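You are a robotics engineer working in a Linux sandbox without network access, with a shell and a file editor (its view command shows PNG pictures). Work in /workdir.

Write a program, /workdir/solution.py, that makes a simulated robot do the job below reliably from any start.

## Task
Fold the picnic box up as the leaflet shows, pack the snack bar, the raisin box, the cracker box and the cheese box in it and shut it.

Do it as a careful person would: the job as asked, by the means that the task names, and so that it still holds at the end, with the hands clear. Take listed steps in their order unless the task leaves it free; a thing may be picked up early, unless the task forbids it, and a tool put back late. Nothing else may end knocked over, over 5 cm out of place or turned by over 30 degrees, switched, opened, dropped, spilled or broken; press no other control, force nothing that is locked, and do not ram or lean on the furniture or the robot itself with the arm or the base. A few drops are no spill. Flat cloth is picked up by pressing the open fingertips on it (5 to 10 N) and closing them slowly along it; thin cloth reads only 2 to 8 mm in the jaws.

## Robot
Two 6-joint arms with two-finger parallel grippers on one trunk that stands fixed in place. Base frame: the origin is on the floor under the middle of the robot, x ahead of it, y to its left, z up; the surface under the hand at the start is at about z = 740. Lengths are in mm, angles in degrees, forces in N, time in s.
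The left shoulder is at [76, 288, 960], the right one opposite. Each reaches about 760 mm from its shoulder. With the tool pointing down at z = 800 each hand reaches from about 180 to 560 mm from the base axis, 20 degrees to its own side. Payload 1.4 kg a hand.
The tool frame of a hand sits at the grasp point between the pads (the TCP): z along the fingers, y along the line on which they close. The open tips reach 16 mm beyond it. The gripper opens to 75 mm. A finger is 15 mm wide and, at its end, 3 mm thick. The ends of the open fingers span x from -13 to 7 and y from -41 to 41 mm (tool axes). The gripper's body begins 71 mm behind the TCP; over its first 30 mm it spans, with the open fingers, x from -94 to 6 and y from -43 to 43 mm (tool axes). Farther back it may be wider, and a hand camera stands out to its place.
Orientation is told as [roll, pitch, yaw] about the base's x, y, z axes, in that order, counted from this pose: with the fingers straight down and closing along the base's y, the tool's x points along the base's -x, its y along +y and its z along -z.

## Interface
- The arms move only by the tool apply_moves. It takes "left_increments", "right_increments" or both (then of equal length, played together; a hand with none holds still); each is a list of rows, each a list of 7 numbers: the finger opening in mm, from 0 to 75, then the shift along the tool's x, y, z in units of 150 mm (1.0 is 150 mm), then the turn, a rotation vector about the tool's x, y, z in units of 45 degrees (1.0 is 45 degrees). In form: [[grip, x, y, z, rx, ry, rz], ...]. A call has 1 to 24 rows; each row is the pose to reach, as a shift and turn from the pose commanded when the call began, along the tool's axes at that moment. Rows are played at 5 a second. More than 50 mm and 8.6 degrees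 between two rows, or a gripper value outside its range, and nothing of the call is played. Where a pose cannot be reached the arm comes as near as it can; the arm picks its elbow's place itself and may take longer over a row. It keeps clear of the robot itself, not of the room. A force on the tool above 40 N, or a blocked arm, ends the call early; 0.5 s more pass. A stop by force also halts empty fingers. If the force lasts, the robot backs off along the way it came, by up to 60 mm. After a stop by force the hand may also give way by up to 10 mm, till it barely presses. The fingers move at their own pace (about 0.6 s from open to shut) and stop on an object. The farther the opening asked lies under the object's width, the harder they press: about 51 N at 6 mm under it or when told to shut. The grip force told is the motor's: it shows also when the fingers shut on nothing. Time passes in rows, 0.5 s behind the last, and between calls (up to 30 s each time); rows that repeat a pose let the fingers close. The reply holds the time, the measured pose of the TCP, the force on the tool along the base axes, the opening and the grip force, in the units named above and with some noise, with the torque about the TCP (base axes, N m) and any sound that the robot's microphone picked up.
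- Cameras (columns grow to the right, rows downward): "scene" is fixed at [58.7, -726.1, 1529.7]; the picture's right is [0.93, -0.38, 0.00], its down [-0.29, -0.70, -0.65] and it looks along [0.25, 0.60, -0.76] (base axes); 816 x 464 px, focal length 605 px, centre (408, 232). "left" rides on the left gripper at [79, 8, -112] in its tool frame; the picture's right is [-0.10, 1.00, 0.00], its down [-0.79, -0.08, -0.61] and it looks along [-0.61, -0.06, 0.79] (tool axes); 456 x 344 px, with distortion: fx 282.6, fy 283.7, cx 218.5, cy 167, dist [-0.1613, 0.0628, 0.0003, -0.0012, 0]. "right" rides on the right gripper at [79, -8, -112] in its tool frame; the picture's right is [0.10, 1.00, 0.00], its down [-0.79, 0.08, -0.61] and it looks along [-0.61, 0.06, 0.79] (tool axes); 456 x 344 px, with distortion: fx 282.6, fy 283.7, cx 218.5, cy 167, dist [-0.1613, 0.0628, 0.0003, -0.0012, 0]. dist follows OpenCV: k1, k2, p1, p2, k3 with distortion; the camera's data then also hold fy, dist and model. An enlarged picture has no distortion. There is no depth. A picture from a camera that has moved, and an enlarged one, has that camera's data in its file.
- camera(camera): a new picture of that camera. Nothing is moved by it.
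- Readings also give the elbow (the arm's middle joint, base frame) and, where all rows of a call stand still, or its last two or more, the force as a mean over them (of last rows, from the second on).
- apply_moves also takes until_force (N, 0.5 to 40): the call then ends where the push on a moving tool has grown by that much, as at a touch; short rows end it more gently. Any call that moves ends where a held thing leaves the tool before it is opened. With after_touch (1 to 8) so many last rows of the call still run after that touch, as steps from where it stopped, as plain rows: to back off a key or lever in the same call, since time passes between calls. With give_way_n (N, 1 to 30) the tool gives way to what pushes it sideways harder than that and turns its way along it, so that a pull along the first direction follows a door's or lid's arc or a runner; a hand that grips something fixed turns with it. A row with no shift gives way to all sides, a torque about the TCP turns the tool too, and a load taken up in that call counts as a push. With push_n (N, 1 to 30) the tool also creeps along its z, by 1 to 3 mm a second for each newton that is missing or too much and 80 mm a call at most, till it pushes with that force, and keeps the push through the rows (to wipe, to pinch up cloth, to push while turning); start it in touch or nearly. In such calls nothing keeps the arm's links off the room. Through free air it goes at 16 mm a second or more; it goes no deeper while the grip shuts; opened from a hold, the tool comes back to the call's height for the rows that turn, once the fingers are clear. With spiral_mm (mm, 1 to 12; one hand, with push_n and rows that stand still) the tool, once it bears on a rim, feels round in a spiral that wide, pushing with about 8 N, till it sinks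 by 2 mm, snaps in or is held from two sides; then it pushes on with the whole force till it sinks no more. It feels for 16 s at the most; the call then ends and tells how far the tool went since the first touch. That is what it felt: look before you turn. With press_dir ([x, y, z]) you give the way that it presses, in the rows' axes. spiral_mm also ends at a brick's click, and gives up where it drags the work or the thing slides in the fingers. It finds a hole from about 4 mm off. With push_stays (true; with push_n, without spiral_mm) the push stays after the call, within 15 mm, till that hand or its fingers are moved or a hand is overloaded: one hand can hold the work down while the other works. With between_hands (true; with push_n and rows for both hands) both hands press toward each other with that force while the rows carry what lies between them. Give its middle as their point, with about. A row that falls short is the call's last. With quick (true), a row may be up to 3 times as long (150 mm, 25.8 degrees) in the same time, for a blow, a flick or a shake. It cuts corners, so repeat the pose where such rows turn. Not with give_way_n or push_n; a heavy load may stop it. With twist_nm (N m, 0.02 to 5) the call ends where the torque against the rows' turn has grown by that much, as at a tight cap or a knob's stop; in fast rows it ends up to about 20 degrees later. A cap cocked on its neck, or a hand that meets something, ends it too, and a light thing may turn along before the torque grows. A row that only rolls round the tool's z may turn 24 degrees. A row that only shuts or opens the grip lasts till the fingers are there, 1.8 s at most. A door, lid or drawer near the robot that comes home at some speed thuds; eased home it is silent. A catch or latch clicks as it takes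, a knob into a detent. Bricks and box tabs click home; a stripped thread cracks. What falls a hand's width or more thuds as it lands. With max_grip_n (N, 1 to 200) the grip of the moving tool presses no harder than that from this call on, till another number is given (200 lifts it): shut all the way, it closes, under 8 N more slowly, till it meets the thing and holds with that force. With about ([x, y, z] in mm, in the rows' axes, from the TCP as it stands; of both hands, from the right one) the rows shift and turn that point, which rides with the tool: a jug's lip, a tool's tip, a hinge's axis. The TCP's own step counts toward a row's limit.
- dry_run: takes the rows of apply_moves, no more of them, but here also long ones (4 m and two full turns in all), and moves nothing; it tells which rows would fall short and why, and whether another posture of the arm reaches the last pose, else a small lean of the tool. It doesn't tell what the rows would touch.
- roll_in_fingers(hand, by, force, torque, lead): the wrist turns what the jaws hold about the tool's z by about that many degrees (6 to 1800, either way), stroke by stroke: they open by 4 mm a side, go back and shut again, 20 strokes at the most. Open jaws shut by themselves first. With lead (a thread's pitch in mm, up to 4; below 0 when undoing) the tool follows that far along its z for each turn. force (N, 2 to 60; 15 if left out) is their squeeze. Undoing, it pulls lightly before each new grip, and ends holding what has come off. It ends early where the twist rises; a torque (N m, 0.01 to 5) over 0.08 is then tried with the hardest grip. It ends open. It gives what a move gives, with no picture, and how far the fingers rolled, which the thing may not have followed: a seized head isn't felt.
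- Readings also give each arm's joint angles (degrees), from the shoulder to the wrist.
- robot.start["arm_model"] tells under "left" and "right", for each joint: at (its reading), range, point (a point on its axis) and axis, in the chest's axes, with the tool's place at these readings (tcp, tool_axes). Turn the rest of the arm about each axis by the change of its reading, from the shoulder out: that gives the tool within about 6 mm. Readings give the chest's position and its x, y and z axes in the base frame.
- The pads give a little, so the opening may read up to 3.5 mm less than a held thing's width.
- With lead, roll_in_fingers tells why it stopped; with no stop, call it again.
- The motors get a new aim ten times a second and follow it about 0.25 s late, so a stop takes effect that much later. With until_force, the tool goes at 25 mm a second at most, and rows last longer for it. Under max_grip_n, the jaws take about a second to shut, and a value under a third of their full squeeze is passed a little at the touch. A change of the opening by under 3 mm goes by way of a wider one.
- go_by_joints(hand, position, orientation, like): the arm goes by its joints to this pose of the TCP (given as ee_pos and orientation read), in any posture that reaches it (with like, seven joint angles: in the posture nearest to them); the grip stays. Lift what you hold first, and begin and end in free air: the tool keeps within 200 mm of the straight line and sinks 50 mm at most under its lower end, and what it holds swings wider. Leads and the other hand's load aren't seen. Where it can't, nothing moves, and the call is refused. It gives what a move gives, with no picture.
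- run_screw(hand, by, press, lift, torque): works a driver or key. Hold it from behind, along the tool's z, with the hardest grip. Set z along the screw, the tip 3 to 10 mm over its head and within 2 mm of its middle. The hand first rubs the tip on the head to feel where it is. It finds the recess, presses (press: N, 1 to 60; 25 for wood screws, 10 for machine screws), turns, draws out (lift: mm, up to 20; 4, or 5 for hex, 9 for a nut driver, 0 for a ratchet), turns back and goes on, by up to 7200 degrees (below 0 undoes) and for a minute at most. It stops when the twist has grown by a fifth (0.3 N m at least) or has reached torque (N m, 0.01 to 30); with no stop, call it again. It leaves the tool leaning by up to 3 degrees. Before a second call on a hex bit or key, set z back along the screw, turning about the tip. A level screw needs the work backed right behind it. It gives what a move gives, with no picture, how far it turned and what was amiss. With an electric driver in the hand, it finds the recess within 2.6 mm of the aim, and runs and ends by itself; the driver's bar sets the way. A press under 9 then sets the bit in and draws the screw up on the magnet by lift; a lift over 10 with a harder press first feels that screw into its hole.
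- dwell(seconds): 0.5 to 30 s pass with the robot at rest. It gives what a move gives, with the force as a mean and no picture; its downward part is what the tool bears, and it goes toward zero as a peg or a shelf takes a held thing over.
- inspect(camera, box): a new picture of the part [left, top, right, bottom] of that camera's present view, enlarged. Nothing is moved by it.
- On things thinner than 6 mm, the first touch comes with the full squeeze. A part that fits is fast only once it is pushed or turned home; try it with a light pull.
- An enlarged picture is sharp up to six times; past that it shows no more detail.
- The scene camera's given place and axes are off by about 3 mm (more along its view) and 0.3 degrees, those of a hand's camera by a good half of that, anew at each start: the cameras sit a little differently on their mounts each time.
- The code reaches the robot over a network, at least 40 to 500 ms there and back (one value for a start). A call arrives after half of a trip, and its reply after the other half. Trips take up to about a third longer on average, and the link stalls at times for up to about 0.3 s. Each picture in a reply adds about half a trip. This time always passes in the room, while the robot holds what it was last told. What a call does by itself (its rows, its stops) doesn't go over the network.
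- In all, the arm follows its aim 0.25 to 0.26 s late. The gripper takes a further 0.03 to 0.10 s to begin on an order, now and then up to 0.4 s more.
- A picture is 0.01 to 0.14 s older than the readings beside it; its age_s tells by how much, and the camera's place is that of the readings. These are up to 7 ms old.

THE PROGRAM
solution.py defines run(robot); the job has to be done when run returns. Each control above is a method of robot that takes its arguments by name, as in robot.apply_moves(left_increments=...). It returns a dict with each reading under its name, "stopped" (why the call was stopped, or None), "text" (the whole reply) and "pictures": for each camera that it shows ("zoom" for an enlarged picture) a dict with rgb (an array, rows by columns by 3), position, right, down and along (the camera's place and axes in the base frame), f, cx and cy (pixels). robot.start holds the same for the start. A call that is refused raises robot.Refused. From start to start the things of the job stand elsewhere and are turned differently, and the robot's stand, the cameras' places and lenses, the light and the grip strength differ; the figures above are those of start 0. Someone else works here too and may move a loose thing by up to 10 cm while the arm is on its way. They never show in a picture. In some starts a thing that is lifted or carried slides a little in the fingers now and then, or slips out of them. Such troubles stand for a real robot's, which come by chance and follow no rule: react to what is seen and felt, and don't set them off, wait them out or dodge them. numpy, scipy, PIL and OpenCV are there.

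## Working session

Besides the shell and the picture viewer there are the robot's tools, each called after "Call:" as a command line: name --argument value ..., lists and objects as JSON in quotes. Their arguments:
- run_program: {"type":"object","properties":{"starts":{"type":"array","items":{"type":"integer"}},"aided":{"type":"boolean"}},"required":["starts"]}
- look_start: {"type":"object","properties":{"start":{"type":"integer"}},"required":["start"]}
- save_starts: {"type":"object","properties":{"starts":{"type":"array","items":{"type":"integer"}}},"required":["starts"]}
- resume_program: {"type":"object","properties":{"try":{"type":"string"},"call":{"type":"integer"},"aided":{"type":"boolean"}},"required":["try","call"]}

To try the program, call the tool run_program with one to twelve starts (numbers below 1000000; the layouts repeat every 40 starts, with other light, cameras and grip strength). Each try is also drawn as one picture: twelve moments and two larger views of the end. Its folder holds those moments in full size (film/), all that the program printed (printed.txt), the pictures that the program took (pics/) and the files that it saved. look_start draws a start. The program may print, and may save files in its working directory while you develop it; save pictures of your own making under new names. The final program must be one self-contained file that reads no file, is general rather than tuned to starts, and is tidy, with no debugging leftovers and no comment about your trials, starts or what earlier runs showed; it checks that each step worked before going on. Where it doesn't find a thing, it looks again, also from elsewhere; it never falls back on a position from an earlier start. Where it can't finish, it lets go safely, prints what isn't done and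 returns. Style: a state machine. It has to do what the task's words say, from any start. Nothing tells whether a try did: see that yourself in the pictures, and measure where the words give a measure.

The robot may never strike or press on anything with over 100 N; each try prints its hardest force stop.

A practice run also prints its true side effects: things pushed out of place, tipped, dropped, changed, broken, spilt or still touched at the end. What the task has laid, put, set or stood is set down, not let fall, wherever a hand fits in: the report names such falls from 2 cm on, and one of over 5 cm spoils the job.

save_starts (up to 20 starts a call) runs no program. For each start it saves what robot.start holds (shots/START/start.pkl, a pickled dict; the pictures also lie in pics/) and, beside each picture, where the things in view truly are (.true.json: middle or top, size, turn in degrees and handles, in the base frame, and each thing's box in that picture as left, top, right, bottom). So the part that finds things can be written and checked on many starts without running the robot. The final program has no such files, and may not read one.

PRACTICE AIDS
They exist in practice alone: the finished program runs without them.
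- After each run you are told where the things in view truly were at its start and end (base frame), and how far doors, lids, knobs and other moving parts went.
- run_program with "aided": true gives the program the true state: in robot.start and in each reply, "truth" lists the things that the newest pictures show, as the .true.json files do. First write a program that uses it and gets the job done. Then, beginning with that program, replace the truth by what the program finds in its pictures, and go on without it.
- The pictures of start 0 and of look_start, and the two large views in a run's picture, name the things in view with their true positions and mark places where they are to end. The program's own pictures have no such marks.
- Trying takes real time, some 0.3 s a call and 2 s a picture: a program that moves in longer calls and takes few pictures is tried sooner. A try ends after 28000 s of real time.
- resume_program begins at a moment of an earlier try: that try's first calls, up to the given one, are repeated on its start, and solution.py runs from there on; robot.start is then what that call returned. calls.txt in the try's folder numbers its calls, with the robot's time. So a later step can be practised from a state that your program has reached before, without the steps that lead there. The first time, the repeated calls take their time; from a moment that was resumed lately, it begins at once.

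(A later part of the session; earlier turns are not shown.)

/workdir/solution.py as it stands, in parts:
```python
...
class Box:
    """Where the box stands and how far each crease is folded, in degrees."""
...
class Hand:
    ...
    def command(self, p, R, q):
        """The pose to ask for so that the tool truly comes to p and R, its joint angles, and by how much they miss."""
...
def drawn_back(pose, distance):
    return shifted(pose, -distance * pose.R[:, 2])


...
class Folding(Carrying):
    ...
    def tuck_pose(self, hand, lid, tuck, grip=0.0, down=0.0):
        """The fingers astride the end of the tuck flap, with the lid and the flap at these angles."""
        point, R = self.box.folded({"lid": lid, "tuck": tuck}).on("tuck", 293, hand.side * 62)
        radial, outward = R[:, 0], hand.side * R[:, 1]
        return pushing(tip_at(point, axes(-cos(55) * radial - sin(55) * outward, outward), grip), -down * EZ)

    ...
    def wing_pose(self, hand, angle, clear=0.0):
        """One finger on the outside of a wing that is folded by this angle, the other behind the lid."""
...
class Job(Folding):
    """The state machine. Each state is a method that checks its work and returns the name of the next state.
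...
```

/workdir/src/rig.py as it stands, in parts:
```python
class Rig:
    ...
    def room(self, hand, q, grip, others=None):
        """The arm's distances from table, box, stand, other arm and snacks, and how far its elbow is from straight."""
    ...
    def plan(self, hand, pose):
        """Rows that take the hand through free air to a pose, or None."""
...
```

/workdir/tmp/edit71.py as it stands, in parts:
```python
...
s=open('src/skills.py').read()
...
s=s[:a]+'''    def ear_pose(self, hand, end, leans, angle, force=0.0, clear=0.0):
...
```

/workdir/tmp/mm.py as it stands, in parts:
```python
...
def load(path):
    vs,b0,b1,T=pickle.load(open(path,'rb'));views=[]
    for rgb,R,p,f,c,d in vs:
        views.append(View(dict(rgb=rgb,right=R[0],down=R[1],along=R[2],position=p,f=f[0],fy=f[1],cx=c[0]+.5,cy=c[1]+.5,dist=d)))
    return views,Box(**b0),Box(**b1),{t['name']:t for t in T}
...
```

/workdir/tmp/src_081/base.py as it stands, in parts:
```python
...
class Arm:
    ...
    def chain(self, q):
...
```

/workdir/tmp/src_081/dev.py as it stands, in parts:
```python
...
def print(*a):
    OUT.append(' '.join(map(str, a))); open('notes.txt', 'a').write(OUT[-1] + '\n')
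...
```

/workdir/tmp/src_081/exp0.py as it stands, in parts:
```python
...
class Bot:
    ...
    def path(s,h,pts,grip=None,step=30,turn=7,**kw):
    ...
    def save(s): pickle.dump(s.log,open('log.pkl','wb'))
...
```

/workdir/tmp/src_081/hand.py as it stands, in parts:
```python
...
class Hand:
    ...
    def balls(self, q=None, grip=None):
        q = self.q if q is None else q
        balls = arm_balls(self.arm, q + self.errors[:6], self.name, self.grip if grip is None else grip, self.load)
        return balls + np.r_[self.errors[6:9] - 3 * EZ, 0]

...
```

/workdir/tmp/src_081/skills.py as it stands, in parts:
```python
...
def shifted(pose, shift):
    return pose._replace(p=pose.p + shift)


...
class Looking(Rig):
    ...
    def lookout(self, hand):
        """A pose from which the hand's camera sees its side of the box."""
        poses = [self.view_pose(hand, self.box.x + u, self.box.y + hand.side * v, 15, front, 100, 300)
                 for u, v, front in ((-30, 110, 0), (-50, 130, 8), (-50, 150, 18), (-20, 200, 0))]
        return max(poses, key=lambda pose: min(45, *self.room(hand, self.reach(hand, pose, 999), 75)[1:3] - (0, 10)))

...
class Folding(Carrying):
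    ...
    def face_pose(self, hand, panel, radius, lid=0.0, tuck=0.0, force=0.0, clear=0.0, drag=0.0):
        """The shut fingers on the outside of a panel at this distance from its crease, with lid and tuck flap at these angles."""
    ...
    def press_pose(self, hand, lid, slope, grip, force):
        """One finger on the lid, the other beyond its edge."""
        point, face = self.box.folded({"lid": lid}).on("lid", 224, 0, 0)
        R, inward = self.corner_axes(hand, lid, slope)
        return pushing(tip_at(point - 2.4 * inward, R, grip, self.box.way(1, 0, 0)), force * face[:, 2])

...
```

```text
truly, at the start (base frame, mm): picnic box middle [413.0, -72.0, 741.0], turned -82.0 degrees; snack bar middle [599.0, 194.0, 750.0], turned 44.0 degrees; picnic box inside top [417.0, -72.0, 743.0], turned -82.0 degrees; raisin box middle [457.0, 222.0, 768.0], turned 170.0 degrees; cracker box middle [688.0, -383.0, 768.0], turned 108.0 degrees; cheese box middle [700.0, -243.0, 765.0], turned 167.0 degrees; picnic box right front ear middle [335.0, -219.0, 741.0], turned to -0.0 degrees (shut 90.0, open 0.0); picnic box front wall middle [317.0, -85.0, 741.0], turned to 0.0 degrees (shut 90.0, open 0.0); picnic box right outer wall middle [432.0, -211.0, 741.0], turned to 0.0 degrees (shut 90.0, open 0.0); picnic box right wall top middle [437.0, -246.0, 741.0], turned to 0.0 degrees (shut 90.0, open 0.0); picnic box right inner wall middle [441.0, -280.0, 741.0], turned to 0.0 degrees (shut 90.0, open 0.0); picnic box left front ear middle [300.0, 48.0, 741.0], turned to -0.0 degrees (shut 90.0, open 0.0); picnic box right back ear middle [527.0, -193.0, 741.0], turned to 0.0 degrees (shut 90.0, open 0.0); picnic box left inner wall middle [386.0, 135.0, 741.0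], turned to 0.0 degrees (shut 90.0, open 0.0); picnic box back wall middle [511.0, -59.0, 741.0], turned to -0.0 degrees (shut 90.0, open 0.0); picnic box left outer wall middle [395.0, 66.0, 741.0], turned to 0.0 degrees (shut 90.0, open 0.0)
truly, at the end (base frame, mm): picnic box middle [388.0, 1.0, 741.0], turned -85.0 degrees; picnic box left wall top middle [378.0, 105.0, 804.0], turned to 93.7 degrees (shut 90.0, open 0.0); picnic box left outer wall middle [378.0, 109.0, 773.0], turned to 89.6 degrees (shut 90.0, open 0.0); picnic box right wall top middle [397.0, -104.0, 804.0], turned to 91.6 degrees (shut 90.0, open 0.0); picnic box left inner wall middle [379.0, 102.0, 773.0], turned to 85.6 degrees (shut 90.0, open 0.0); picnic box left lid wing middle [379.0, 97.0, 779.0], turned to 89.9 degrees (shut 90.0, open 0.0); picnic box right outer wall middle [398.0, -107.0, 773.0], turned to 89.6 degrees (shut 90.0, open 0.0); picnic box right inner wall middle [397.0, -100.0, 773.0], turned to 87.7 degrees (shut 90.0, open 0.0); picnic box right lid wing middle [396.0, -96.0, 779.0], turned to 91.0 degrees (shut 90.0, open 0.0)
truly, parts that move: picnic box right front ear turns from 90 (shut) to 0 (open) degrees: -0 at the start, -22.7 to 155.8 on the way, 89.6 at the end; picnic box front wall turns from 90 (shut) to 0 (open) degrees: 0 at the start, 0 to 126.5 on the way, 86.3 at the end; picnic box right outer wall turns from 90 (shut) to 0 (open) degrees: 0 at the start, -0.1 to 90.4 on the way, 89.6 at the end; picnic box right wall top turns from 90 (shut) to 0 (open) degrees: 0 at the start, 0 to 98.2 on the way, 91.6 at the end; picnic box right inner wall turns from 90 (shut) to 0 (open) degrees: 0 at the start, 0 to 110.8 on the way, 87.7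 at the end; picnic box left front ear turns from 90 (shut) to 0 (open) degrees: -0 at the start, -0 to 151 on the way, 89.6 at the end; picnic box right back ear turns from 90 (shut) to 0 (open) degrees: 0 at the start, -40.8 to 145.9 on the way, 89.6 at the end; picnic box left inner wall turns from 90 (shut) to 0 (open) degrees: 0 at the start, 0 to 106.8 on the way, 85.6 at the end
The box is folded, packed and shut.

start 5042: the program ran to its end; ended at 818 s after 389 calls; force stops 0; side effects: none; picture: runs/081_start5042/film.png
truly, at the start (base frame, mm): picnic box middle [272.0, -73.0, 741.0], turned -74.0 degrees; snack bar middle [488.0, 252.0, 750.0], turned 180.0 degrees; picnic box inside top [276.0, -72.0, 743.0], turned -74.0 degrees; raisin box middle [289.0, 212.0, 768.0], turned -23.0 degrees; cracker box middle [453.0, -418.0, 768.0], turned 97.0 degrees; cheese box middle [639.0, -221.0, 765.0], turned -39.0 degrees; picnic box right wall top middle [320.0, -241.0, 741.0], turned to 0.0 degrees (shut 90.0, open 0.0); picnic box left back ear middle [327.0, 83.0, 741.0], turned to 0.0 degrees (shut 90.0, open 0.0); picnic box right outer wall middle [311.0, -208.0, 741.0], turned to 0.0 degrees (shut 90.0, open 0.0); picnic box right inner wall middle [330.0, -274.0, 741.0], turned to 0.0 degrees (shut 90.0, open 0.0); picnic box left outer wall middle [233.0, 61.0, 741.0], turned to 0.0 degrees (shut 90.0, open 0.0); picnic box left wall top middle [223.0, 95.0, 741.0], turned to 0.0 degrees (shut 90.0, open 0.0); picnic box right back ear middle [402.0, -176.0, 741.0], turned to 0.0 degrees (shut 90.0, open 0.0); picnic box right front ear middle [216.0, -230.0, 741.0], turned to -0.0 degrees (shut 90.0, open 0.0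); picnic box left lid wing middle [426.0, 97.0, 741.0], turned to 0.0 degrees (shut 90.0, open 0.0); picnic box left inner wall middle [214.0, 128.0, 741.0], turned to 0.0 degrees (shut 90.0, open 0.0)
truly, at the end (base frame, mm): picnic box left wall top middle [420.0, 108.0, 804.0], turned to 93.1 degrees (shut 90.0, open 0.0); picnic box right wall top middle [427.0, -102.0, 804.0], turned to 93.4 degrees (shut 90.0, open 0.0); picnic box left outer wall middle [420.0, 111.0, 773.0], turned to 89.6 degrees (shut 90.0, open 0.0); picnic box right outer wall middle [427.0, -106.0, 773.0], turned to 89.6 degrees (shut 90.0, open 0.0); picnic box right inner wall middle [427.0, -98.0, 773.0], turned to 85.9 degrees (shut 90.0, open 0.0); picnic box left lid wing middle [420.0, 100.0, 779.0], turned to 90.7 degrees (shut 90.0, open 0.0); picnic box right lid wing middle [426.0, -94.0, 779.0], turned to 90.8 degrees (shut 90.0, open 0.0)
truly, parts that move: picnic box right wall top turns from 90 (shut) to 0 (open) degrees: 0 at the start, 0 to 98.1 on the way, 93.4 at the end; picnic box left back ear turns from 90 (shut) to 0 (open) degrees: 0 at the start, -39.1 to 152.3 on the way, 89.6 at the end; picnic box right outer wall turns from 90 (shut) to 0 (open) degrees: 0 at the start, -0.1 to 90.4 on the way, 89.6 at the end; picnic box right inner wall turns from 90 (shut) to 0 (open) degrees: 0 at the start, -0.1 to 109.7 on the way, 85.9 at the end; picnic box left outer wall turns from 90 (shut) to 0 (open) degrees: 0 at the start, -0.1 to 90.4 on the way, 89.6 at the end; picnic box left wall top turns from 90 (shut) to 0 (open) degrees: 0 at the start, 0 to 98.2 on the way, 93.1 at the end; picnic box right back ear turns from 90 (shut) to 0 (open) degrees: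 0 at the start, -42.9 to 152.9 on the way, 89.6 at the end; picnic box right front ear turns from 90 (shut) to 0 (open) degrees: -0 at the start, -22.6 to 145.5 on the way, 89.6 at the end
Trying to shut the lid: a move was cut short, stopped in row 13 (left hand): the arm was blocked; the commanded pose is now the measured one.
The box is folded, packed and shut.

start 5043: the program ran to its end; ended at 791 s after 388 calls; force stops 0; side effects: none; picture: runs/081_start5043/film.png
truly, at the start (base frame, mm): picnic box middle [419.0, -28.0, 741.0], turned -73.0 degrees; snack bar middle [501.0, 261.0, 750.0], turned 12.0 degrees; picnic box inside top [423.0, -27.0, 743.0], turned -73.0 degrees; raisin box middle [751.0, 246.0, 768.0], turned -17.0 degrees; cracker box middle [728.0, -106.0, 768.0], turned 53.0 degrees; cheese box middle [333.0, -249.0, 765.0], turned -10.0 degrees; picnic box right front ear middle [367.0, -185.0, 741.0], turned to -0.0 degrees (shut 90.0, open 0.0); picnic box front wall middle [326.0, -57.0, 741.0], turned to 0.0 degrees (shut 90.0, open 0.0); picnic box right outer wall middle [461.0, -162.0, 741.0], turned to 0.0 degrees (shut 90.0, open 0.0); picnic box right wall top middle [471.0, -195.0, 741.0], turned to 0.0 degrees (shut 90.0, open 0.0); picnic box right inner wall middle [481.0, -228.0, 741.0], turned to 0.0 degrees (shut 90.0, open 0.0); picnic box left front ear middle [287.0, 72.0, 741.0], turned to -0.0 degrees (shut 90.0, open 0.0); picnic box right back ear middle [551.0, -128.0, 741.0], turned to 0.0 degrees (shut 90.0, open 0.0); picnic box back wall middle [513.0, 1.0, 741.0], turned to -0.0 degrees (shut 90.0, open 0.0); picnic box left outer wall middle [378.0, 106.0, 741.0], turned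 to 0.0 degrees (shut 90.0, open 0.0); picnic box left wall top middle [368.0, 139.0, 741.0], turned to 0.0 degrees (shut 90.0, open 0.0)
truly, at the end (base frame, mm): picnic box middle [406.0, 9.0, 741.0], turned -85.0 degrees; picnic box left wall top middle [397.0, 113.0, 804.0], turned to 91.6 degrees (shut 90.0, open 0.0); picnic box left front ear middle [358.0, 110.0, 774.0], turned to 89.5 degrees (shut 90.0, open 0.0); picnic box left outer wall middle [397.0, 117.0, 773.0], turned to 89.6 degrees (shut 90.0, open 0.0); picnic box left inner wall middle [397.0, 110.0, 773.0], turned to 87.7 degrees (shut 90.0, open 0.0); picnic box left lid wing middle [397.0, 105.0, 779.0], turned to 89.4 degrees (shut 90.0, open 0.0); picnic box right wall top middle [415.0, -96.0, 804.0], turned to 91.8 degrees (shut 90.0, open 0.0); picnic box right outer wall middle [416.0, -100.0, 773.0], turned to 89.6 degrees (shut 90.0, open 0.0); picnic box right inner wall middle [415.0, -92.0, 773.0], turned to 87.5 degrees (shut 90.0, open 0.0); picnic box right lid wing middle [414.0, -88.0, 779.0], turned to 90.0 degrees (shut 90.0, open 0.0)
truly, parts that move: picnic box right front ear turns from 90 (shut) to 0 (open) degrees: -0 at the start, -22.9 to 154 on the way, 89.5 at the end; picnic box front wall turns from 90 (shut) to 0 (open) degrees: 0 at the start, 0 to 126.9 on the way, 85 at the end; picnic box right outer wall turns from 90 (shut) to 0 (open) degrees: 0 at the start, -0.1 to 90.4 on the way, 89.6 at the end; picnic box right wall top turns from 90 (shut) to 0 (open) degrees: 0 at the start, 0 to 98.1 on the way, 91.8 at the end; picnic box right inner wall turns from 90 (shut) to 0 (open) degrees: 0 at the start, -0.2 to 110.9 on the way, 87.5 at the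 end; picnic box left front ear turns from 90 (shut) to 0 (open) degrees: -0 at the start, -0 to 150.7 on the way, 89.5 at the end; picnic box right back ear turns from 90 (shut) to 0 (open) degrees: 0 at the start, -42 to 142.4 on the way, 89.6 at the end; picnic box back wall turns from 90 (shut) to 0 (open) degrees: -0 at the start, -0 to 151.4 on the way, 91.2 at the end
Trying to pack the snacks: the snack bar is not well in the fingers.
The box is folded, packed and shut.
```

```bash
cd /workdir; ls runs/081_start5037/film; ls runs/081_start5037/pics/*.png | tail -42 | xargs -n1 basename | tr '\n' ' '; echo; sed -n 325,407p runs/081_start5037/calls.txt | sed 's/ s apply_moves//' | tr '\n' ';'; echo; sed -n '/def centre/,/def edge_pose/p;/def rim_pose/,/def centre/p' src/skills.py | head -70; sed -n '/def tuck_pose/,/def face_pose/p' src/skills.py
```

```text
00_0s.png
01_29s.png
02_64s.png
03_107s.png
04_158s.png
05_225s.png
06_352s.png
07_486s.png
08_576s.png
09_668s.png
10_722s.png
11_788s.png
287_left.png 291_right.png 298_left.png 303_right.png 310_right.png 317_scene.png 319_left.png 320_right.png 323_right.png 327_left.png 337_scene.png 339_left.png 340_right.png 342_left.png 343_right.png 345_left.png 346_right.png 349_right.png 355_scene.png 357_left.png 358_right.png 361_right.png 365_left.png 373_right.png 377_left.png 383_left.png 384_right.png 396_scene.png 398_left.png 399_right.png 408_scene.png 410_left.png 411_right.png 420_scene.png 422_left.png 423_right.png 432_scene.png 434_left.png 435_right.png 443_scene.png 445_left.png 446_right.png 
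325 630.8;326 634.6;327 634.6 s camera;328 636.7;329 639.9;330 641.0;331 641.1 s camera;332 645.0;333 647.0;334 648.1;335 650.1;336 654.0;337 654.1 s camera;338 654.2 s camera;339 660.1;340 661.4;341 662.8;342 663.7;343 665.5;344 666.5;345 668.1;346 669.3;347 671.5;348 675.7;349 675.8 s camera;350 678.9;351 679.0 s camera;352 679.0 s camera;353 685.8;354 687.2;355 689.0;356 689.9;357 690.9;358 692.1;359 694.0;360 698.3;361 698.4 s camera;362 701.6;363 701.7 s camera;364 701.8 s camera;365 708.9;366 710.3;367 712.3;368 713.2;369 714.3;370 715.4;371 717.4;372 721.6;373 721.7 s camera;374 724.8;375 725.0 s camera;376 725.0 s camera;377 732.3;378 733.7;379 735.3;380 736.3;381 737.3;382 738.5;383 740.4;384 744.5;385 744.6 s camera;386 747.7;387 747.7 s camera;388 747.8 s camera;389 754.4;390 755.8;391 757.2;392 757.9;393 759.0;394 761.0;395 764.9;396 765.0 s camera;397 768.1;398 768.2 s camera;399 768.2 s camera;400 775.0;401 776.4;402 778.3;403 779.3;404 780.4;405 782.2;406 784.2;407 788.2;
    def rim_pose(self, hand, angle, grip=0.0, lift=0.0, down=0.0):
        """The fingers astride the top of the front wall, with that wall at this angle."""
        radial, outward = self.box.way(-cos(angle), 0, sin(angle)), self.box.way(0, hand.side, 0)
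        R = axes(-cos(28) * radial - sin(28) * outward, outward)
        return pushing(tip_at(self.box.at(-66.5, hand.side * 58, BOARD / 2 + lift) + 38 * radial, R, grip), -down * EZ)

    def take_rim(self, hand, beside):
        """Hold the box by its front wall, while the other hand goes to a pose beside it."""
        if self.rim and self.rim.hand is hand:
            self.travel({self.other(hand): beside})
            return
        self.leave_rim()
        rest = self.box.folds["front"]
        pose = self.rim_pose(hand, rest, 36)
        self.travel({hand: drawn_back(pose, 48), self.other(hand): beside})
        self.true_up(hand)
        self.move({hand: [pose]}, 12)
        self.set_grip(hand, 0)
        require(self.holds(hand), "the front wall is not in the fingers")
        self.rim = Rim(hand, self.box.local(self.felt_tip(hand))[1], rest)
        self.box.folds["front"] = max(84, rest)
        self.move({hand: [self.rim_pose(hand, self.box.folds["front"], down=10)]})
        self.note("rim", self.opening(hand))

    def follow_rim(self):
        """Bring the box's pose up to date from the hand that holds its front wall."""
        hand = self.rim.hand
        require(self.holds(hand), "the front wall has slipped from the fingers")
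        across, u = self.felt_pose(hand).R[:, 1], self.box.local(tip_of(self.rim_pose(hand, self.box.folds["front"])))[0]
        across = across * np.sign(across @ self.box.way(1, 0, 0))
        self.box.yaw = np.degrees(np.arctan2(across[1], across[0]))
        self.box.x, self.box.y = (self.felt_tip(hand) - self.box.way(u, self.rim.v, 0))[:2]
        self.note("follow", vec(self.box.x, self.box.y, self.box.yaw))

    def leave_rim(self):
        if self.rim:
            (hand, _, rest), self.rim = self.rim, None
            self.box.folds["front"] = rest
            self.move({hand: [self.rim_pose(hand, rest)]})
            self.set_grip(hand, 30)
            self.move({hand: [drawn_back(self.rim_pose(hand, rest, 30), 48)]})

    def centre(self, near=32):
    def centre(self, near=32):
        """Carry the box by its front wall to where both hands can work on it, if it is not there."""
        if not self.box.is_at(WORKPLACE, near):
            hand = self.hands[int(self.box.y < 0)]
            self.take_rim(hand, self.rest_pose(self.other(hand)))
            start, path = self.box, []
            for share, lift in ((0, 6), (0.5, 6), (1, 6), (1, 0)):
                self.box = start.toward(WORKPLACE, share)
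                path.append(self.rim_pose(hand, self.rim.rest, lift=lift))
            self.move({hand: path}, 10, 3)
            self.leave_rim()
            self.locate("front")

    # ---- the back and front walls, which are turned by their ears

    def edge_pose(self, hand, end, lift, clear=0.0, z=0.0, push=0.0, down=0.0):
    def tuck_pose(self, hand, lid, tuck, grip=0.0, down=0.0):
        """The fingers astride the end of the tuck flap, with the lid and the flap at these angles."""
        point, R = self.box.folded({"lid": lid, "tuck": tuck}).on("tuck", 293, hand.side * 62)
        radial, outward = R[:, 0], hand.side * R[:, 1]
        return pushing(tip_at(point, axes(-cos(55) * radial - sin(55) * outward, outward), grip), -down * EZ)

    def take_tuck(self, hand, other):
        """Hold the open lid by its tuck flap, while the other hand goes to its goal, if it has one."""
        astride = self.tuck_pose(hand, self.box.folds["lid"], self.box.folds["tuck"], 64)
        self.travel({hand: drawn_back(astride, 50), **other})
        self.move({hand: [astride]}, 14)
        self.set_grip(hand, 0)
        self.note("tuck held", self.opening(hand))
        require(self.holds(hand), "the tuck flap is not in the fingers")
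        self.box.folds.update(lid=0, tuck=0)
        self.move({hand: [self.tuck_pose(hand, 0, 0, down=6)]})

    def leave_tuck(self, hand, tuck):
        self.box.folds["tuck"] = tuck
        self.move({hand: [self.tuck_pose(hand, 0, tuck)]})
        self.set_grip(hand, 40)
        self.move({hand: [drawn_back(self.tuck_pose(hand, 0, tuck, 40), 55)]})

    def wing_pose(self, hand, angle, clear=0.0):
        """One finger on the outside of a wing that is folded by this angle, the other behind the lid."""
        hinge, R = self.box.on("lid", 211, hand.side * 96.5)
        up, outward, inside = R[:, 0], hand.side * R[:, 1], R[:, 2]
        normal = cos(angle) * inside - sin(angle) * outward
        behind = 1.5 + 3 * max(cos(angle), 0) + 2 * sin(angle) + clear
        point = hinge + 42 * (cos(angle) * outward + sin(angle) * inside) - behind * normal
        grip = (point - hinge) @ inside + np.interp(angle, (90, 125), (6, 1.5)) if angle > 90 else 48
        pose = tip_at(point, axes(-cos(25) * outward - sin(25) * up, -up), grip, inside)
        return pushing(pose, np.interp(angle, (0, 20, 100, 140), (0, 3, 3, 0)) * normal)

    def fold_wing(self, hand):
        """Sweep a wing in and squeeze it against the lid, so that it stays in."""
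        self.take_tuck(self.other(hand), {hand: drawn_back(self.wing_pose(hand, 0, 22), 45)})
        self.move({hand: [self.wing_pose(hand, 0, 22)]})
        self.move({hand: [self.wing_pose(hand, a) for a in range(0, 161, 8)]})
        self.wait(3)
        self.note("creased")
        last = pushing(self.wing_pose(hand, 80))
        self.move({hand: [self.wing_pose(hand, a) for a in (140, 120, 100)] + [last, drawn_back(last, 45)]})
        self.box.folds[hand.name + " wing"] = 90
        self.leave_tuck(self.other(hand), 0)

    def crease_tuck(self, hand, other):
        """Turn the tuck flap over with the fingers that hold it, so that it stays half folded."""
        self.take_tuck(hand, other)
        self.move({hand: [self.tuck_pose(hand, -a / 25, a, down=5) for a in (*range(10, 91, 10), 95)]})
        self.wait(3)
        self.note("tuck creased")
        self.move({hand: [self.tuck_pose(hand, 0, a, down=3) for a in (80, 65)]})
        self.leave_tuck(hand, 52)

    def face_pose(self, hand, panel, radius, lid=0.0, tuck=0.0, force=0.0, clear=0.0, drag=0.0):
```

View /workdir/runs/081_start5037/film.png

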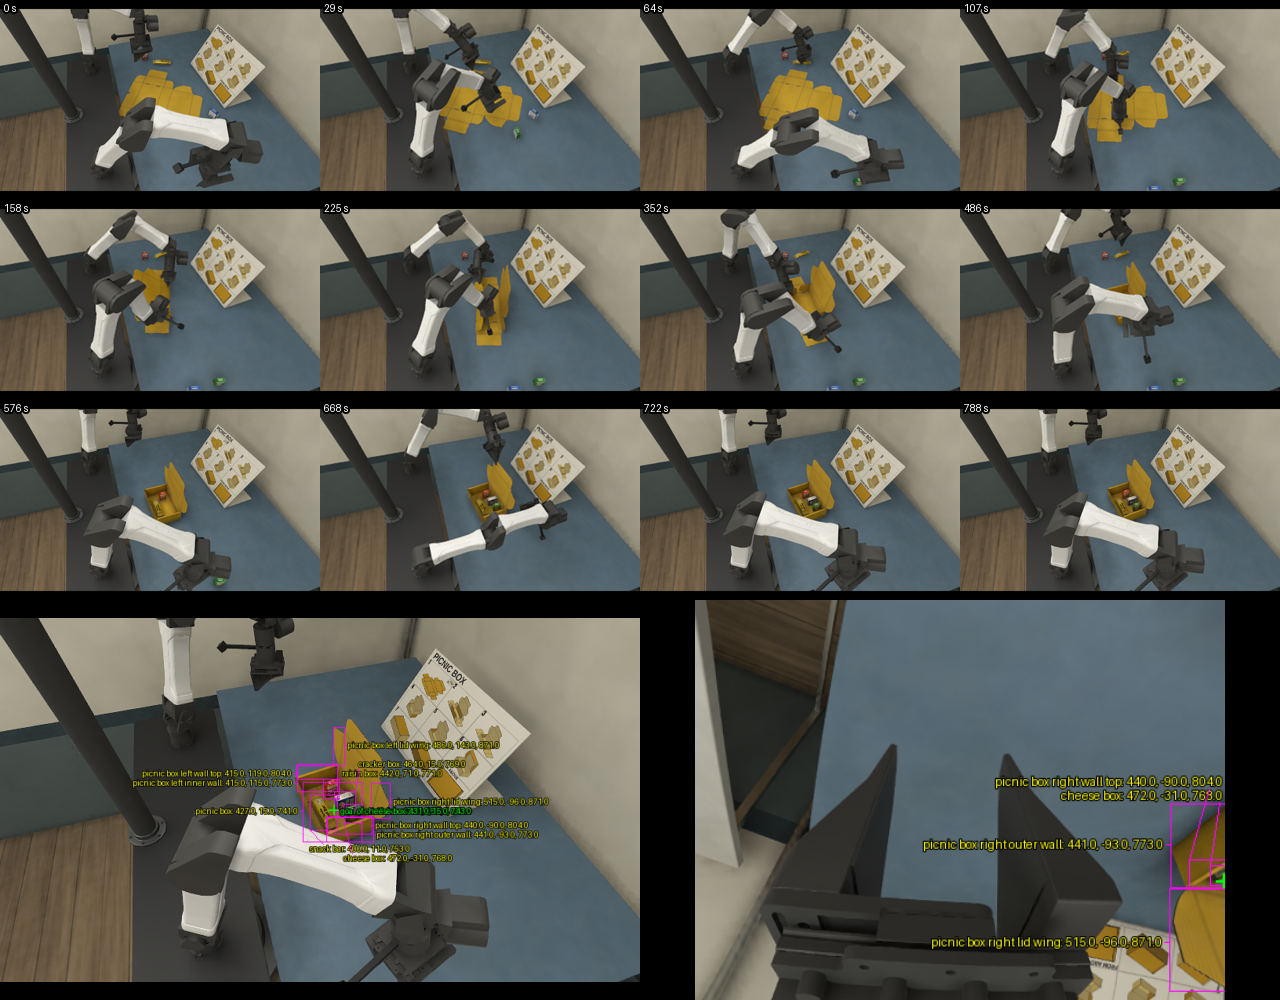

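```bash
cd /workdir; cat > tmp/wingreach.py <<'E'
import pickle, glob, importlib.util, sys, numpy as np
spec = importlib.util.spec_from_file_location('s', 'solution.py'); S = importlib.util.module_from_spec(spec); spec.loader.exec_module(S)
def job(k):
    start = pickle.load(open(f'shots/{k}/start.pkl', 'rb'))
    class R:
        Refused = KeyError
        def __init__(s): s.start = start
    return S.Job(R())
F = {n: 90 for n in S.NAMES if any(w in n for w in ('outer', 'top', 'inner', 'ear'))}; F.update(front=87, back=88)
if __name__ == '__main__':
    j = job(sys.argv[1])
    print('shoulder', j.hands[1].arm.point[:2].round(), 'elbow lo', j.hands[1].arm.lo[2])
    for pose in ((427, 15, 7), (411, 0, 0), (402, -6, 3), (395, 0, 0), (430, 0, 0), (411, 20, 0), (411, 0, 8), (435, 15, 8)):
        j.box = S.Box(*pose, F); out = []
        for h in j.hands[::-1]:
            P = [S.drawn_back(j.wing_pose(h, 0, 22), 45), j.wing_pose(h, 0, 22)] + [j.wing_pose(h, a) for a in (0, 24, 48, 96, 160)] + [j.tuck_pose(h, 0, 0), j.tuck_pose(h, -4, 95)]
            r = [h.command(p.p, p.R, h.arm.q0)[2:] for p in P]
            out.append(' '.join('%3d%s' % (q[2] - h.arm.lo[2], '!' if m > 1.5 else ' ') for q, m in r))
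        print(pose, ' | '.join(out))
E
ls shots | tr '\n' ' '; python3 tmp/wingreach.py 37
```

```text
0 1 10 11 12 13 14 15 16 17 18 19 2 20 21 22 23 24 25 26 27 28 29 3 30 31 32 33 34 35 36 37 38 39 4 5 5000 5001 5002 5003 5004 5005 5006 5007 5008 5009 5010 5011 6 7 8 9 shoulder [[  60. -300.  919.]
 [  78. -308.  960.]] elbow lo 4.0
(427, 15, 7)  20!  15!  28   44   55   67   66   33  136  |  63   71   80   86   92   99   96   71  147!
(411, 0, 0)  46   57   68   75   82   90   88   64  145! |  46   58   68   75   82   90   88   64  145!
(402, -6, 3)  41!  50   61   69   76   86   85   61  146! |  64   72   81   87   93  100   97   73  148!
(395, 0, 0)  55   65   74   81   87   95   94   70  149! |  56   65   75   81   88   95   94   70  149!
(430, 0, 0)  33   46   59   67   75   83   81   55  141  |  33   47   59   67   75   83   81   55  141 
(411, 20, 0)  51   60   70   77   84   91   88   63  143! |  44   54   65   72   79   88   87   64  147!
(411, 0, 8)  29!  25!  36   48   58   70   70   42  140  |  76   82   90   95  101  106  102   79  149!
(435, 15, 8)  14!   1!  22!  31   46   60   59   17  133  |  63   71   80   86   92   98   95   70  146!
```

View /workdir/runs/081_start5037/film/09_668s.png

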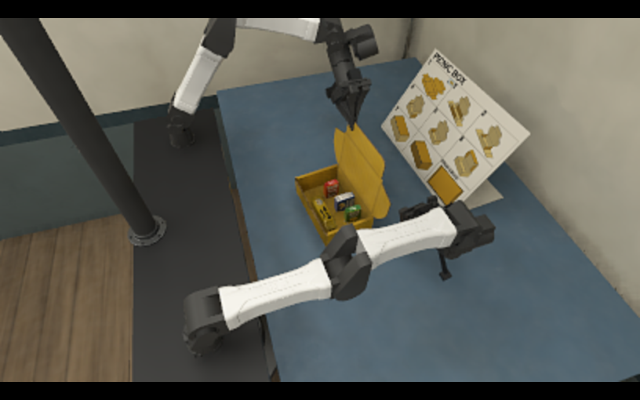

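```bash
cd /workdir; sed -n '/def hold_pose/,/def touch/p;/def face_pose/,$p' src/skills.py; grep -h "picked snack bar" runs/077*/notes.txt runs/07[0-3]*/notes.txt | sed 's/tip.*//' | awk '{print $NF}' | sort -n | tr '\n' ' '; echo; ls runs/081_start5042/film; sed -n 335,389p runs/081_start5042/calls.txt | sed 's/ s apply_moves//' | tr '\n' ';'; ls runs/081_start5042/pics/*.png | tail -12 | xargs -n1 basename | tr '\n' ' ';  ls runs/081_start5036/pics/*.png | tail -12 | xargs -n1 basename | tr '\n' ' '
```

```text
    def hold_pose(self, hand, place, z, box=None):
        """The fingertips over the card; a place is u, v, the opening, and the wrist's lean outward and to the front."""
        u, v, grip, out, front = place
        box = box or self.box
        R = tool_axes(box, hand.side, out, front, 90)
        return tip_at(box.at(u, hand.side * v, BOARD + z + abs(R[2, 1]) * grip / 2), R, grip)

    def fits(self, hand, pose, box=None):
        """Whether the arm can take this pose, with its wrist clear of the box."""
        q = self.reach(hand, pose)
        if q is None:
            return False
        return self.room(hand, q, pose.grip)[2] > 50 and card_gaps(hand.balls(q)[6:20], box or self.box).min() > 22

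    def hold(self, hand, place, beside, force=23.0):
        """Press the box to the table with the fingertips, while the other hand goes to a pose beside it."""
        while place[4] > -10 and not self.fits(hand, self.hold_pose(hand, place, 0)):
            place = (*place[:4], place[4] - 5)
        self.travel({hand: self.hold_pose(hand, place, 14), self.other(hand): beside})
        self.true_up(hand)
        pose = self.hold_pose(hand, place, -1)
        self.move({hand: [pose, pushing(pose, -0.6 * force * EZ)]}, 4)
        self.move({hand: [pushing(pose, -np.clip(1.6 * force - self.force(hand)[2], 0, 1.4 * force) * EZ)]})

    def let_go(self, *hands):
        poses = {hand: pushing(hand.pose()) for hand in hands}
        self.move({hand: [pose, shifted(pose, 18 * EZ)] for hand, pose in poses.items()}, 9)

    def touch(self, hand, pose):
    def face_pose(self, hand, panel, radius, lid=0.0, tuck=0.0, force=0.0, clear=0.0, drag=0.0):
        """The shut fingers on the outside of a panel at this distance from its crease, with lid and tuck flap at these angles."""
        hinge, way = PANELS[panel][1:3]
        point, face = self.box.folded({"lid": lid, "tuck": tuck}).on(panel, *(hinge + radius * way)[:2], 0)
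        lean = {"back": (45, np.interp(self.box.x, (410, 440), (-14, -7)), 111), "front": (30, 41, 90),
                "tuck": blend(lid + tuck, ((50, 36, 12, 90), (110, 31, 15, 90), (170, 26, 28, 90)))}[panel]
        R = tool_axes(self.box, hand.side, *lean)
        corners = np.array([(x, y, 0) for x in (5.5, -5.5) for y in (-2.5, 2.5)]) @ R.T
        pose = tip_at(point - corners[(corners @ face[:, 2]).argmax()] - clear * face[:, 2], R)
        return pushing(pose, force * face[:, 2] + drag * face[:, 0])

    def crease_lid(self, hand, depth):
        """Push the lid down to this angle by its tuck flap, so that it stays half shut."""
        def on_tuck(*args):
            return self.face_pose(hand, "tuck", *args)

        self.travel({hand: on_tuck(18, 0, 51, 0, 25)})
        self.move({hand: [on_tuck(18, 0, 51), on_tuck(18, 5, 58, 4)]}, 8)
        self.move({hand: [on_tuck(18, a, 58, np.interp(a, (10, 50), (4, 2)), 0, np.interp(a, (30, 60), (0, 1)))
                          for a in (10, 20, 30, 40, *np.linspace(50, depth, 3))]}, 12)
        self.wait(2)
        self.note("lowering")
        self.move({hand: [on_tuck(18, depth - 12, 55), on_tuck(18, 38, 53), on_tuck(25, 32, 51, 0, 15)]}, 14)
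        self.box.folds.update(back=90, lid=35, tuck=51)

    def lift_lid(self, hand):
        """Get the shut fingers under the tuck flap and push the lid open. The other hand stays pressed on a side wall."""
        holder, R = self.other(hand), tool_axes(self.box, hand.side, 30, 35, 90)
        top = tip_at(self.box.at(-30, 105 * holder.side, 66), tool_axes(self.box, holder.side, 25, 5), 2)
        path = [tip_at(self.box.at(66.5 - 146 * sin(a), 15 * hand.side, 63 + 146 * cos(a)), R) for a in range(86, -5, -10)]
        self.travel({holder: shifted(top, 16 * EZ), hand: shifted(path[0], self.box.way(-22, 0, 4))})
        self.true_up(holder)
        self.move({holder: [top, pushing(top, -14 * EZ)], hand: [path[0]] * 2}, 5)
        self.move({hand: [pushing(pose, self.box.way(k / 5, 0, 0)) for k, pose in enumerate(path)]}, 10)
        self.wait(3)
        self.note("opened")
        self.move({hand: [path[-2], drawn_back(path[-3], 40)]})
        self.box.folds.update(lid=7, tuck=20)

    def corner_axes(self, hand, lid, slope):
        """Tool axes for open fingers whose line falls by this slope from the lid toward its tuck flap, and the way they point."""
        inward, outward = self.box.way(sin(lid + slope - 90), 0, -cos(lid + slope - 90)), self.box.way(0, hand.side, 0)
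        return axes(cos(26) * inward - sin(26) * outward, outward), inward

    def corner_pose(self, hand, lid, tuck, radius, force=0.0, drag=0.0, clear=0.0):
        """One finger on the tuck flap at this distance from its crease, the other over the lid."""
        point, face = self.box.folded({"lid": lid, "tuck": tuck}).on("tuck", 259 + radius, 0, 0)
        R, inward = self.corner_axes(hand, lid, 53)
        pose = tip_at(point - (2.4 + clear) * inward, R, 46, self.box.way(-1, 0, 0))
        return pushing(pose, force * face[:, 2] + drag * face[:, 0])

    def press_pose(self, hand, lid, slope, grip, force):
        """One finger on the lid, the other beyond its edge."""
        point, face = self.box.folded({"lid": lid}).on("lid", 224, 0, 0)
        R, inward = self.corner_axes(hand, lid, slope)
        return pushing(tip_at(point - 2.4 * inward, R, grip, self.box.way(1, 0, 0)), force * face[:, 2])

    def shift_box(self, u):
        self.box.x, self.box.y = self.box.at(u, 0, 0)[:2]

    def back_up(self, hand, stop):
        """Set one hand behind the box as a stop, and feel with the other where the front wall is."""
        self.travel({stop: self.face_pose(stop, "back", 54, clear=25), hand: self.face_pose(hand, "front", 52, clear=14)})
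        self.move({stop: [self.face_pose(stop, "back", 54), self.face_pose(stop, "back", 54, force=2)],
                   hand: [self.face_pose(hand, "front", 52, clear=5), self.face_pose(hand, "front", 52, force=4)]}, 5)
        self.note("felt")
        off = self.box.local(self.felt_tip(hand)) - self.box.local(tip_of(hand.pose()))
        require(-3.5 < off[0] < 10 and off[2] > -4, "the front wall is not felt where it was seen")
        self.shift_box(off[0])

    def tuck_in(self, hand, stop):
        """Lead the tuck flap in behind the front wall while the lid comes down, and press it shut."""
        backed, extra = self.box.local(self.felt_tip(stop))[0], np.zeros(3)
        high = tip_at(self.box.at(-108, 0, 195), self.face_pose(hand, "tuck", 0, 90, 60).R)
        self.move({hand: [self.face_pose(hand, "front", 60, clear=22), high, self.corner_pose(hand, 35, 51, 40, clear=22)]}, 25)
        self.true_up(hand)
        for k, row in enumerate(TUCK):
            path = [self.corner_pose(hand, *blend(k - part, TUCK)) for part in (0.67, 0.33, 0)]
            against = [self.box.way(-max(1.5, pose.push @ self.box.way(1, 0, 0)), 0, 0) for pose in path]
            self.move({hand: [pushing(pose, pose.push + extra) for pose in path],
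                       stop: [pushing(stop.pose(), force) for force in against]}, 10)
            self.shift_box(self.box.local(self.felt_tip(stop))[0] - backed)
            off = self.box.local(self.felt_tip(hand)) - self.box.local(tip_of(self.corner_pose(hand, *row[1:])))
            extra = np.clip(extra - self.box.way(*(off * vec(0.3, 0.1, 0.3))), -4, 4)
            self.note("tuck", k, off, extra, self.box.x)
        self.move({hand: [self.press_pose(hand, *row) for row in ((72, 40, 54, 3), (76, 15, 60, 4), (82, 3, 60, 5))],
                   stop: [pushing(stop.pose())] * 3}, 12)
        self.note("free")
        self.press_lid(hand)
        self.move({stop: [self.face_pose(stop, "back", 54, clear=clear) for clear in (0, 15)]}, 12)

    def press_lid(self, hand):
        self.move({hand: [self.press_pose(hand, 92, -3, 60, 12)]}, 6)
        self.wait(6)
        self.note("shut")
        self.move({hand: [shifted(self.press_pose(hand, 90, -3, 60, 0), z * EZ) for z in (0, 10, 110)]}, 12)
        self.box.folds.update(lid=90, tuck=90)
33.1 33.1 33.1 33.1 33.1 33.1 33.1 33.1 33.1 33.1 33.1 33.1 33.2 33.2 33.2 33.2 33.2 33.2 33.2 33.2 33.2 33.2 33.2 33.2 33.3 33.3 33.3 33.3 33.3 33.3 33.3 33.3 33.3 33.3 33.3 33.3 33.3 33.3 33.3 33.3 33.3 33.3 33.3 33.3 33.3 33.3 33.3 33.3 33.4 33.4 33.4 33.4 33.4 33.4 33.4 33.4 33.4 33.4 33.4 33.4 33.4 33.5 33.5 33.5 33.5 33.5 33.7 
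00_0s.png
01_27s.png
02_65s.png
03_102s.png
04_150s.png
05_207s.png
06_260s.png
07_360s.png
08_500s.png
09_619s.png
10_730s.png
11_818s.png
335 692.1;336 693.4;337 694.6;338 697.4;339 697.6 s camera;340 697.8 s camera;341 702.9;342 704.4;343 705.8;344 707.1;345 711.6;346 715.3 s dwell;347 717.0;348 718.4;349 719.7;350 720.9;351 724.3;352 724.4 s camera;353 724.6 s camera;354 729.9;355 732.9;356 734.8;357 739.1;358 741.7 s dwell;359 744.0;360 746.8;361 746.9 s camera;362 747.1 s camera;363 753.9;364 756.2;365 759.5;366 761.1;367 763.1;368 764.4;369 765.8;370 767.1;371 768.4;372 769.6;373 771.6;374 774.2;375 775.7;376 782.3 s dwell;377 785.4;378 786.7;379 791.1;380 792.2;381 794.2;382 795.3;383 797.4;384 800.3;385 800.4 s camera;386 803.5;387 803.6 s camera;388 803.8 s camera;389 818.4;360_right.png 374_left.png 375_right.png 389_left.png 390_right.png 402_left.png 403_right.png 412_left.png 413_right.png 437_scene.png 439_left.png 440_right.png 357_right.png 370_left.png 371_right.png 384_left.png 385_right.png 394_left.png 395_right.png 414_left.png 415_right.png 421_scene.png 423_left.png 424_right.png 
```

```bash
cd /workdir; python3 - <<'E'
import glob,os,sys,re
sys.path.insert(0,'tmp')
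from PIL import Image, ImageDraw
fs=[]
for r in ('081_start5035','081_start5039','081_start5043','078_start5021'):
    P=sorted(glob.glob(f'runs/{r}/pics/*.png')); sc=[i for i,p in enumerate(P) if 'scene' in p and int(os.path.basename(p)[:3])>200]
    i=sc[0]; fs+=[P[i-1],P[i],P[i+3],P[i+4]]
    L=open(f'runs/{r}/calls.txt').read().splitlines()
    cam=[k for k in range(200,len(L)-3) if 'camera' in L[k] and 'camera' not in L[k+1] and 'camera' in L[k+2] and 'camera' in L[k+3]]
    k=cam[0]; T=[float(l.split()[1]) for l in L]
    print(r,[os.path.basename(p) for p in P[i-1:i+5]],k+1,[(round(T[j]-T[j-1],1),L[j].split()[-1][0]) for j in range(k-16,k+1)])
ims=[Image.open(f).convert('RGB').resize((456,344 if 'scene' not in f else 259)) for f in fs]
M=Image.new('RGB',(4*456,4*344))
for i,(im,f) in enumerate(zip(ims,fs)):
    ImageDraw.Draw(im).text((4,4),f.split('/')[1][-4:]+' '+f.split('/')[-1],fill=(255,0,255)); M.paste(im,((i%4)*456,(i//4)*344))
M.save('tmp/m.png')
E
cat > tmp/blocked.py <<'E'
import sys; sys.path.insert(0,'tmp')
from wingreach import *
j = job(2); j.box = S.Box(423, 3, 2, {**F, 'lid': 90, 'tuck': 90, 'left wing': 90, 'right wing': 90}); L, R = j.hands
for h, p in ((L, j.face_pose(L, 'back', 54, clear=15)), (R, S.shifted(j.press_pose(R, 90, -3, 60, 0), 110 * S.EZ))):
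    h.q = h.command(p.p, p.R, h.arm.q0)[2]; h.aim = h.arm.chain(h.q)[:2]; h.grip = p.grip
pl = {h: j.plan(h, j.lookout(h)) for h in j.hands}
print(len(pl[L]), len(pl[R]))
for i, (q, g) in enumerate([(L.q, L.grip)] + pl[L]):
    rq = pl[R][min(max(i - 1, 0), len(pl[R]) - 1)]
    b = L.balls(q, g)
    print(i, q.round(), L.arm.chain(q)[0].round(), j.room(L, q, g, R.balls(*rq)).round(), 'maxx', (b[:, 0] + b[:, 3]).max().round())
E
python3 tmp/blocked.py; grep -o '"name": "[^"]*"' shots/2/pics/000_scene.true.json | sort | uniq | grep -v "picnic box " 
```

```text
081_start5035 ['298_left.png', '310_scene.png', '312_left.png', '313_right.png', '315_left.png', '316_right.png'] 266 [(3.7, 'a'), (0.0, 'c'), (0.2, 'c'), (4.0, 'a'), (3.3, 'a'), (0.1, 'c'), (2.9, 'a'), (5.0, 'a'), (1.0, 'a'), (1.1, 'a'), (1.0, 'a'), (1.0, 'a'), (2.0, 'a'), (1.0, 'a'), (2.0, 'a'), (3.1, 'a'), (0.1, 'c')]
081_start5039 ['292_left.png', '303_scene.png', '305_left.png', '306_right.png', '308_left.png', '309_right.png'] 261 [(3.6, 'a'), (0.1, 'c'), (0.2, 'c'), (3.7, 'a'), (4.2, 'a'), (0.1, 'c'), (3.0, 'a'), (5.0, 'a'), (1.0, 'a'), (1.0, 'a'), (1.0, 'a'), (1.0, 'a'), (2.0, 'a'), (1.0, 'a'), (2.0, 'a'), (3.1, 'a'), (0.1, 'c')]
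081_start5043 ['293_left.png', '305_scene.png', '307_left.png', '308_right.png', '310_left.png', '311_right.png'] 262 [(3.7, 'a'), (0.0, 'c'), (0.2, 'c'), (3.9, 'a'), (3.5, 'a'), (0.0, 'c'), (3.0, 'a'), (4.9, 'a'), (1.0, 'a'), (1.0, 'a'), (1.0, 'a'), (1.0, 'a'), (2.0, 'a'), (1.0, 'a'), (2.0, 'a'), (3.1, 'a'), (0.0, 'c')]
078_start5021 ['296_left.png', '308_scene.png', '310_left.png', '311_right.png', '313_left.png', '314_right.png'] 262 [(3.5, 'a'), (0.3, 'c'), (0.4, 'c'), (4.2, 'a'), (4.6, 'a'), (0.3, 'c'), (3.2, 'a'), (6.0, 'a'), (1.7, 'a'), (1.2, 'a'), (1.2, 'a'), (1.3, 'a'), (2.2, 'a'), (1.2, 'a'), (2.2, 'a'), (3.4, 'a'), (0.3, 'c')]
13 5
0 [ 21.  70.  39.  57.  46. -31.] [520.  13. 816.] [ 61.  18. 192.  86. 500.  35.] maxx 653.0
1 [ 19.  63.  45.  59.  49. -37.] [525.  49. 840.] [ 83.  35. 209. 107. 500.  41.] maxx 651.0
2 [ 16.  57.  50.  62.  52. -42.] [524.  86. 863.] [105.  47. 225. 107. 500.  46.] maxx 644.0
3 [ 13.  51.  56.  64.  55. -48.] [517. 123. 886.] [126.  62. 240. 139. 500.  52.] maxx 632.0
4 [ 11.  44.  61.  67.  59. -54.] [506. 160. 907.] [148.  90. 253. 187. 500.  57.] maxx 617.0
5 [  8.  38.  66.  69.  62. -60.] [490. 195. 927.] [168. 106. 265. 245. 500.  62.] maxx 597.0
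6 [  5.  31.  72.  72.  65. -65.] [469. 229. 946.] [186. 122. 276. 272. 500.  68.] maxx 574.0
7 [  2.  25.  77.  74.  68. -71.] [444. 261. 962.] [203. 151. 272. 290. 500.  73.] maxx 548.0
8 [ -0.  19.  82.  77.  72. -77.] [416. 290. 977.] [217. 173. 247. 308. 500.  78.] maxx 519.0
9 [ -3.  12.  88.  79.  75. -83.] [385. 315. 989.] [229. 187. 220. 329. 500.  84.] maxx 488.0
10 [  3.  14.  91.  73.  75. -77.] [393. 284. 966.] [207. 158. 217. 293. 500.  87.] maxx 496.0
11 [  8.  15.  95.  67.  75. -71.] [396. 250. 943.] [184. 132. 211. 256. 500.  91.] maxx 498.0
12 [ 14.  16.  99.  60.  75. -66.] [394. 217. 921.] [162. 100. 203. 220. 500.  95.] maxx 495.0
13 [ 19.  17. 102.  54.  76. -60.] [387. 183. 899.] [139.  76. 189. 186. 500.  98.] maxx 486.0
"name": "cheese box"
"name": "cracker box"
"name": "picnic box"
"name": "raisin box"
"name": "snack bar"
```

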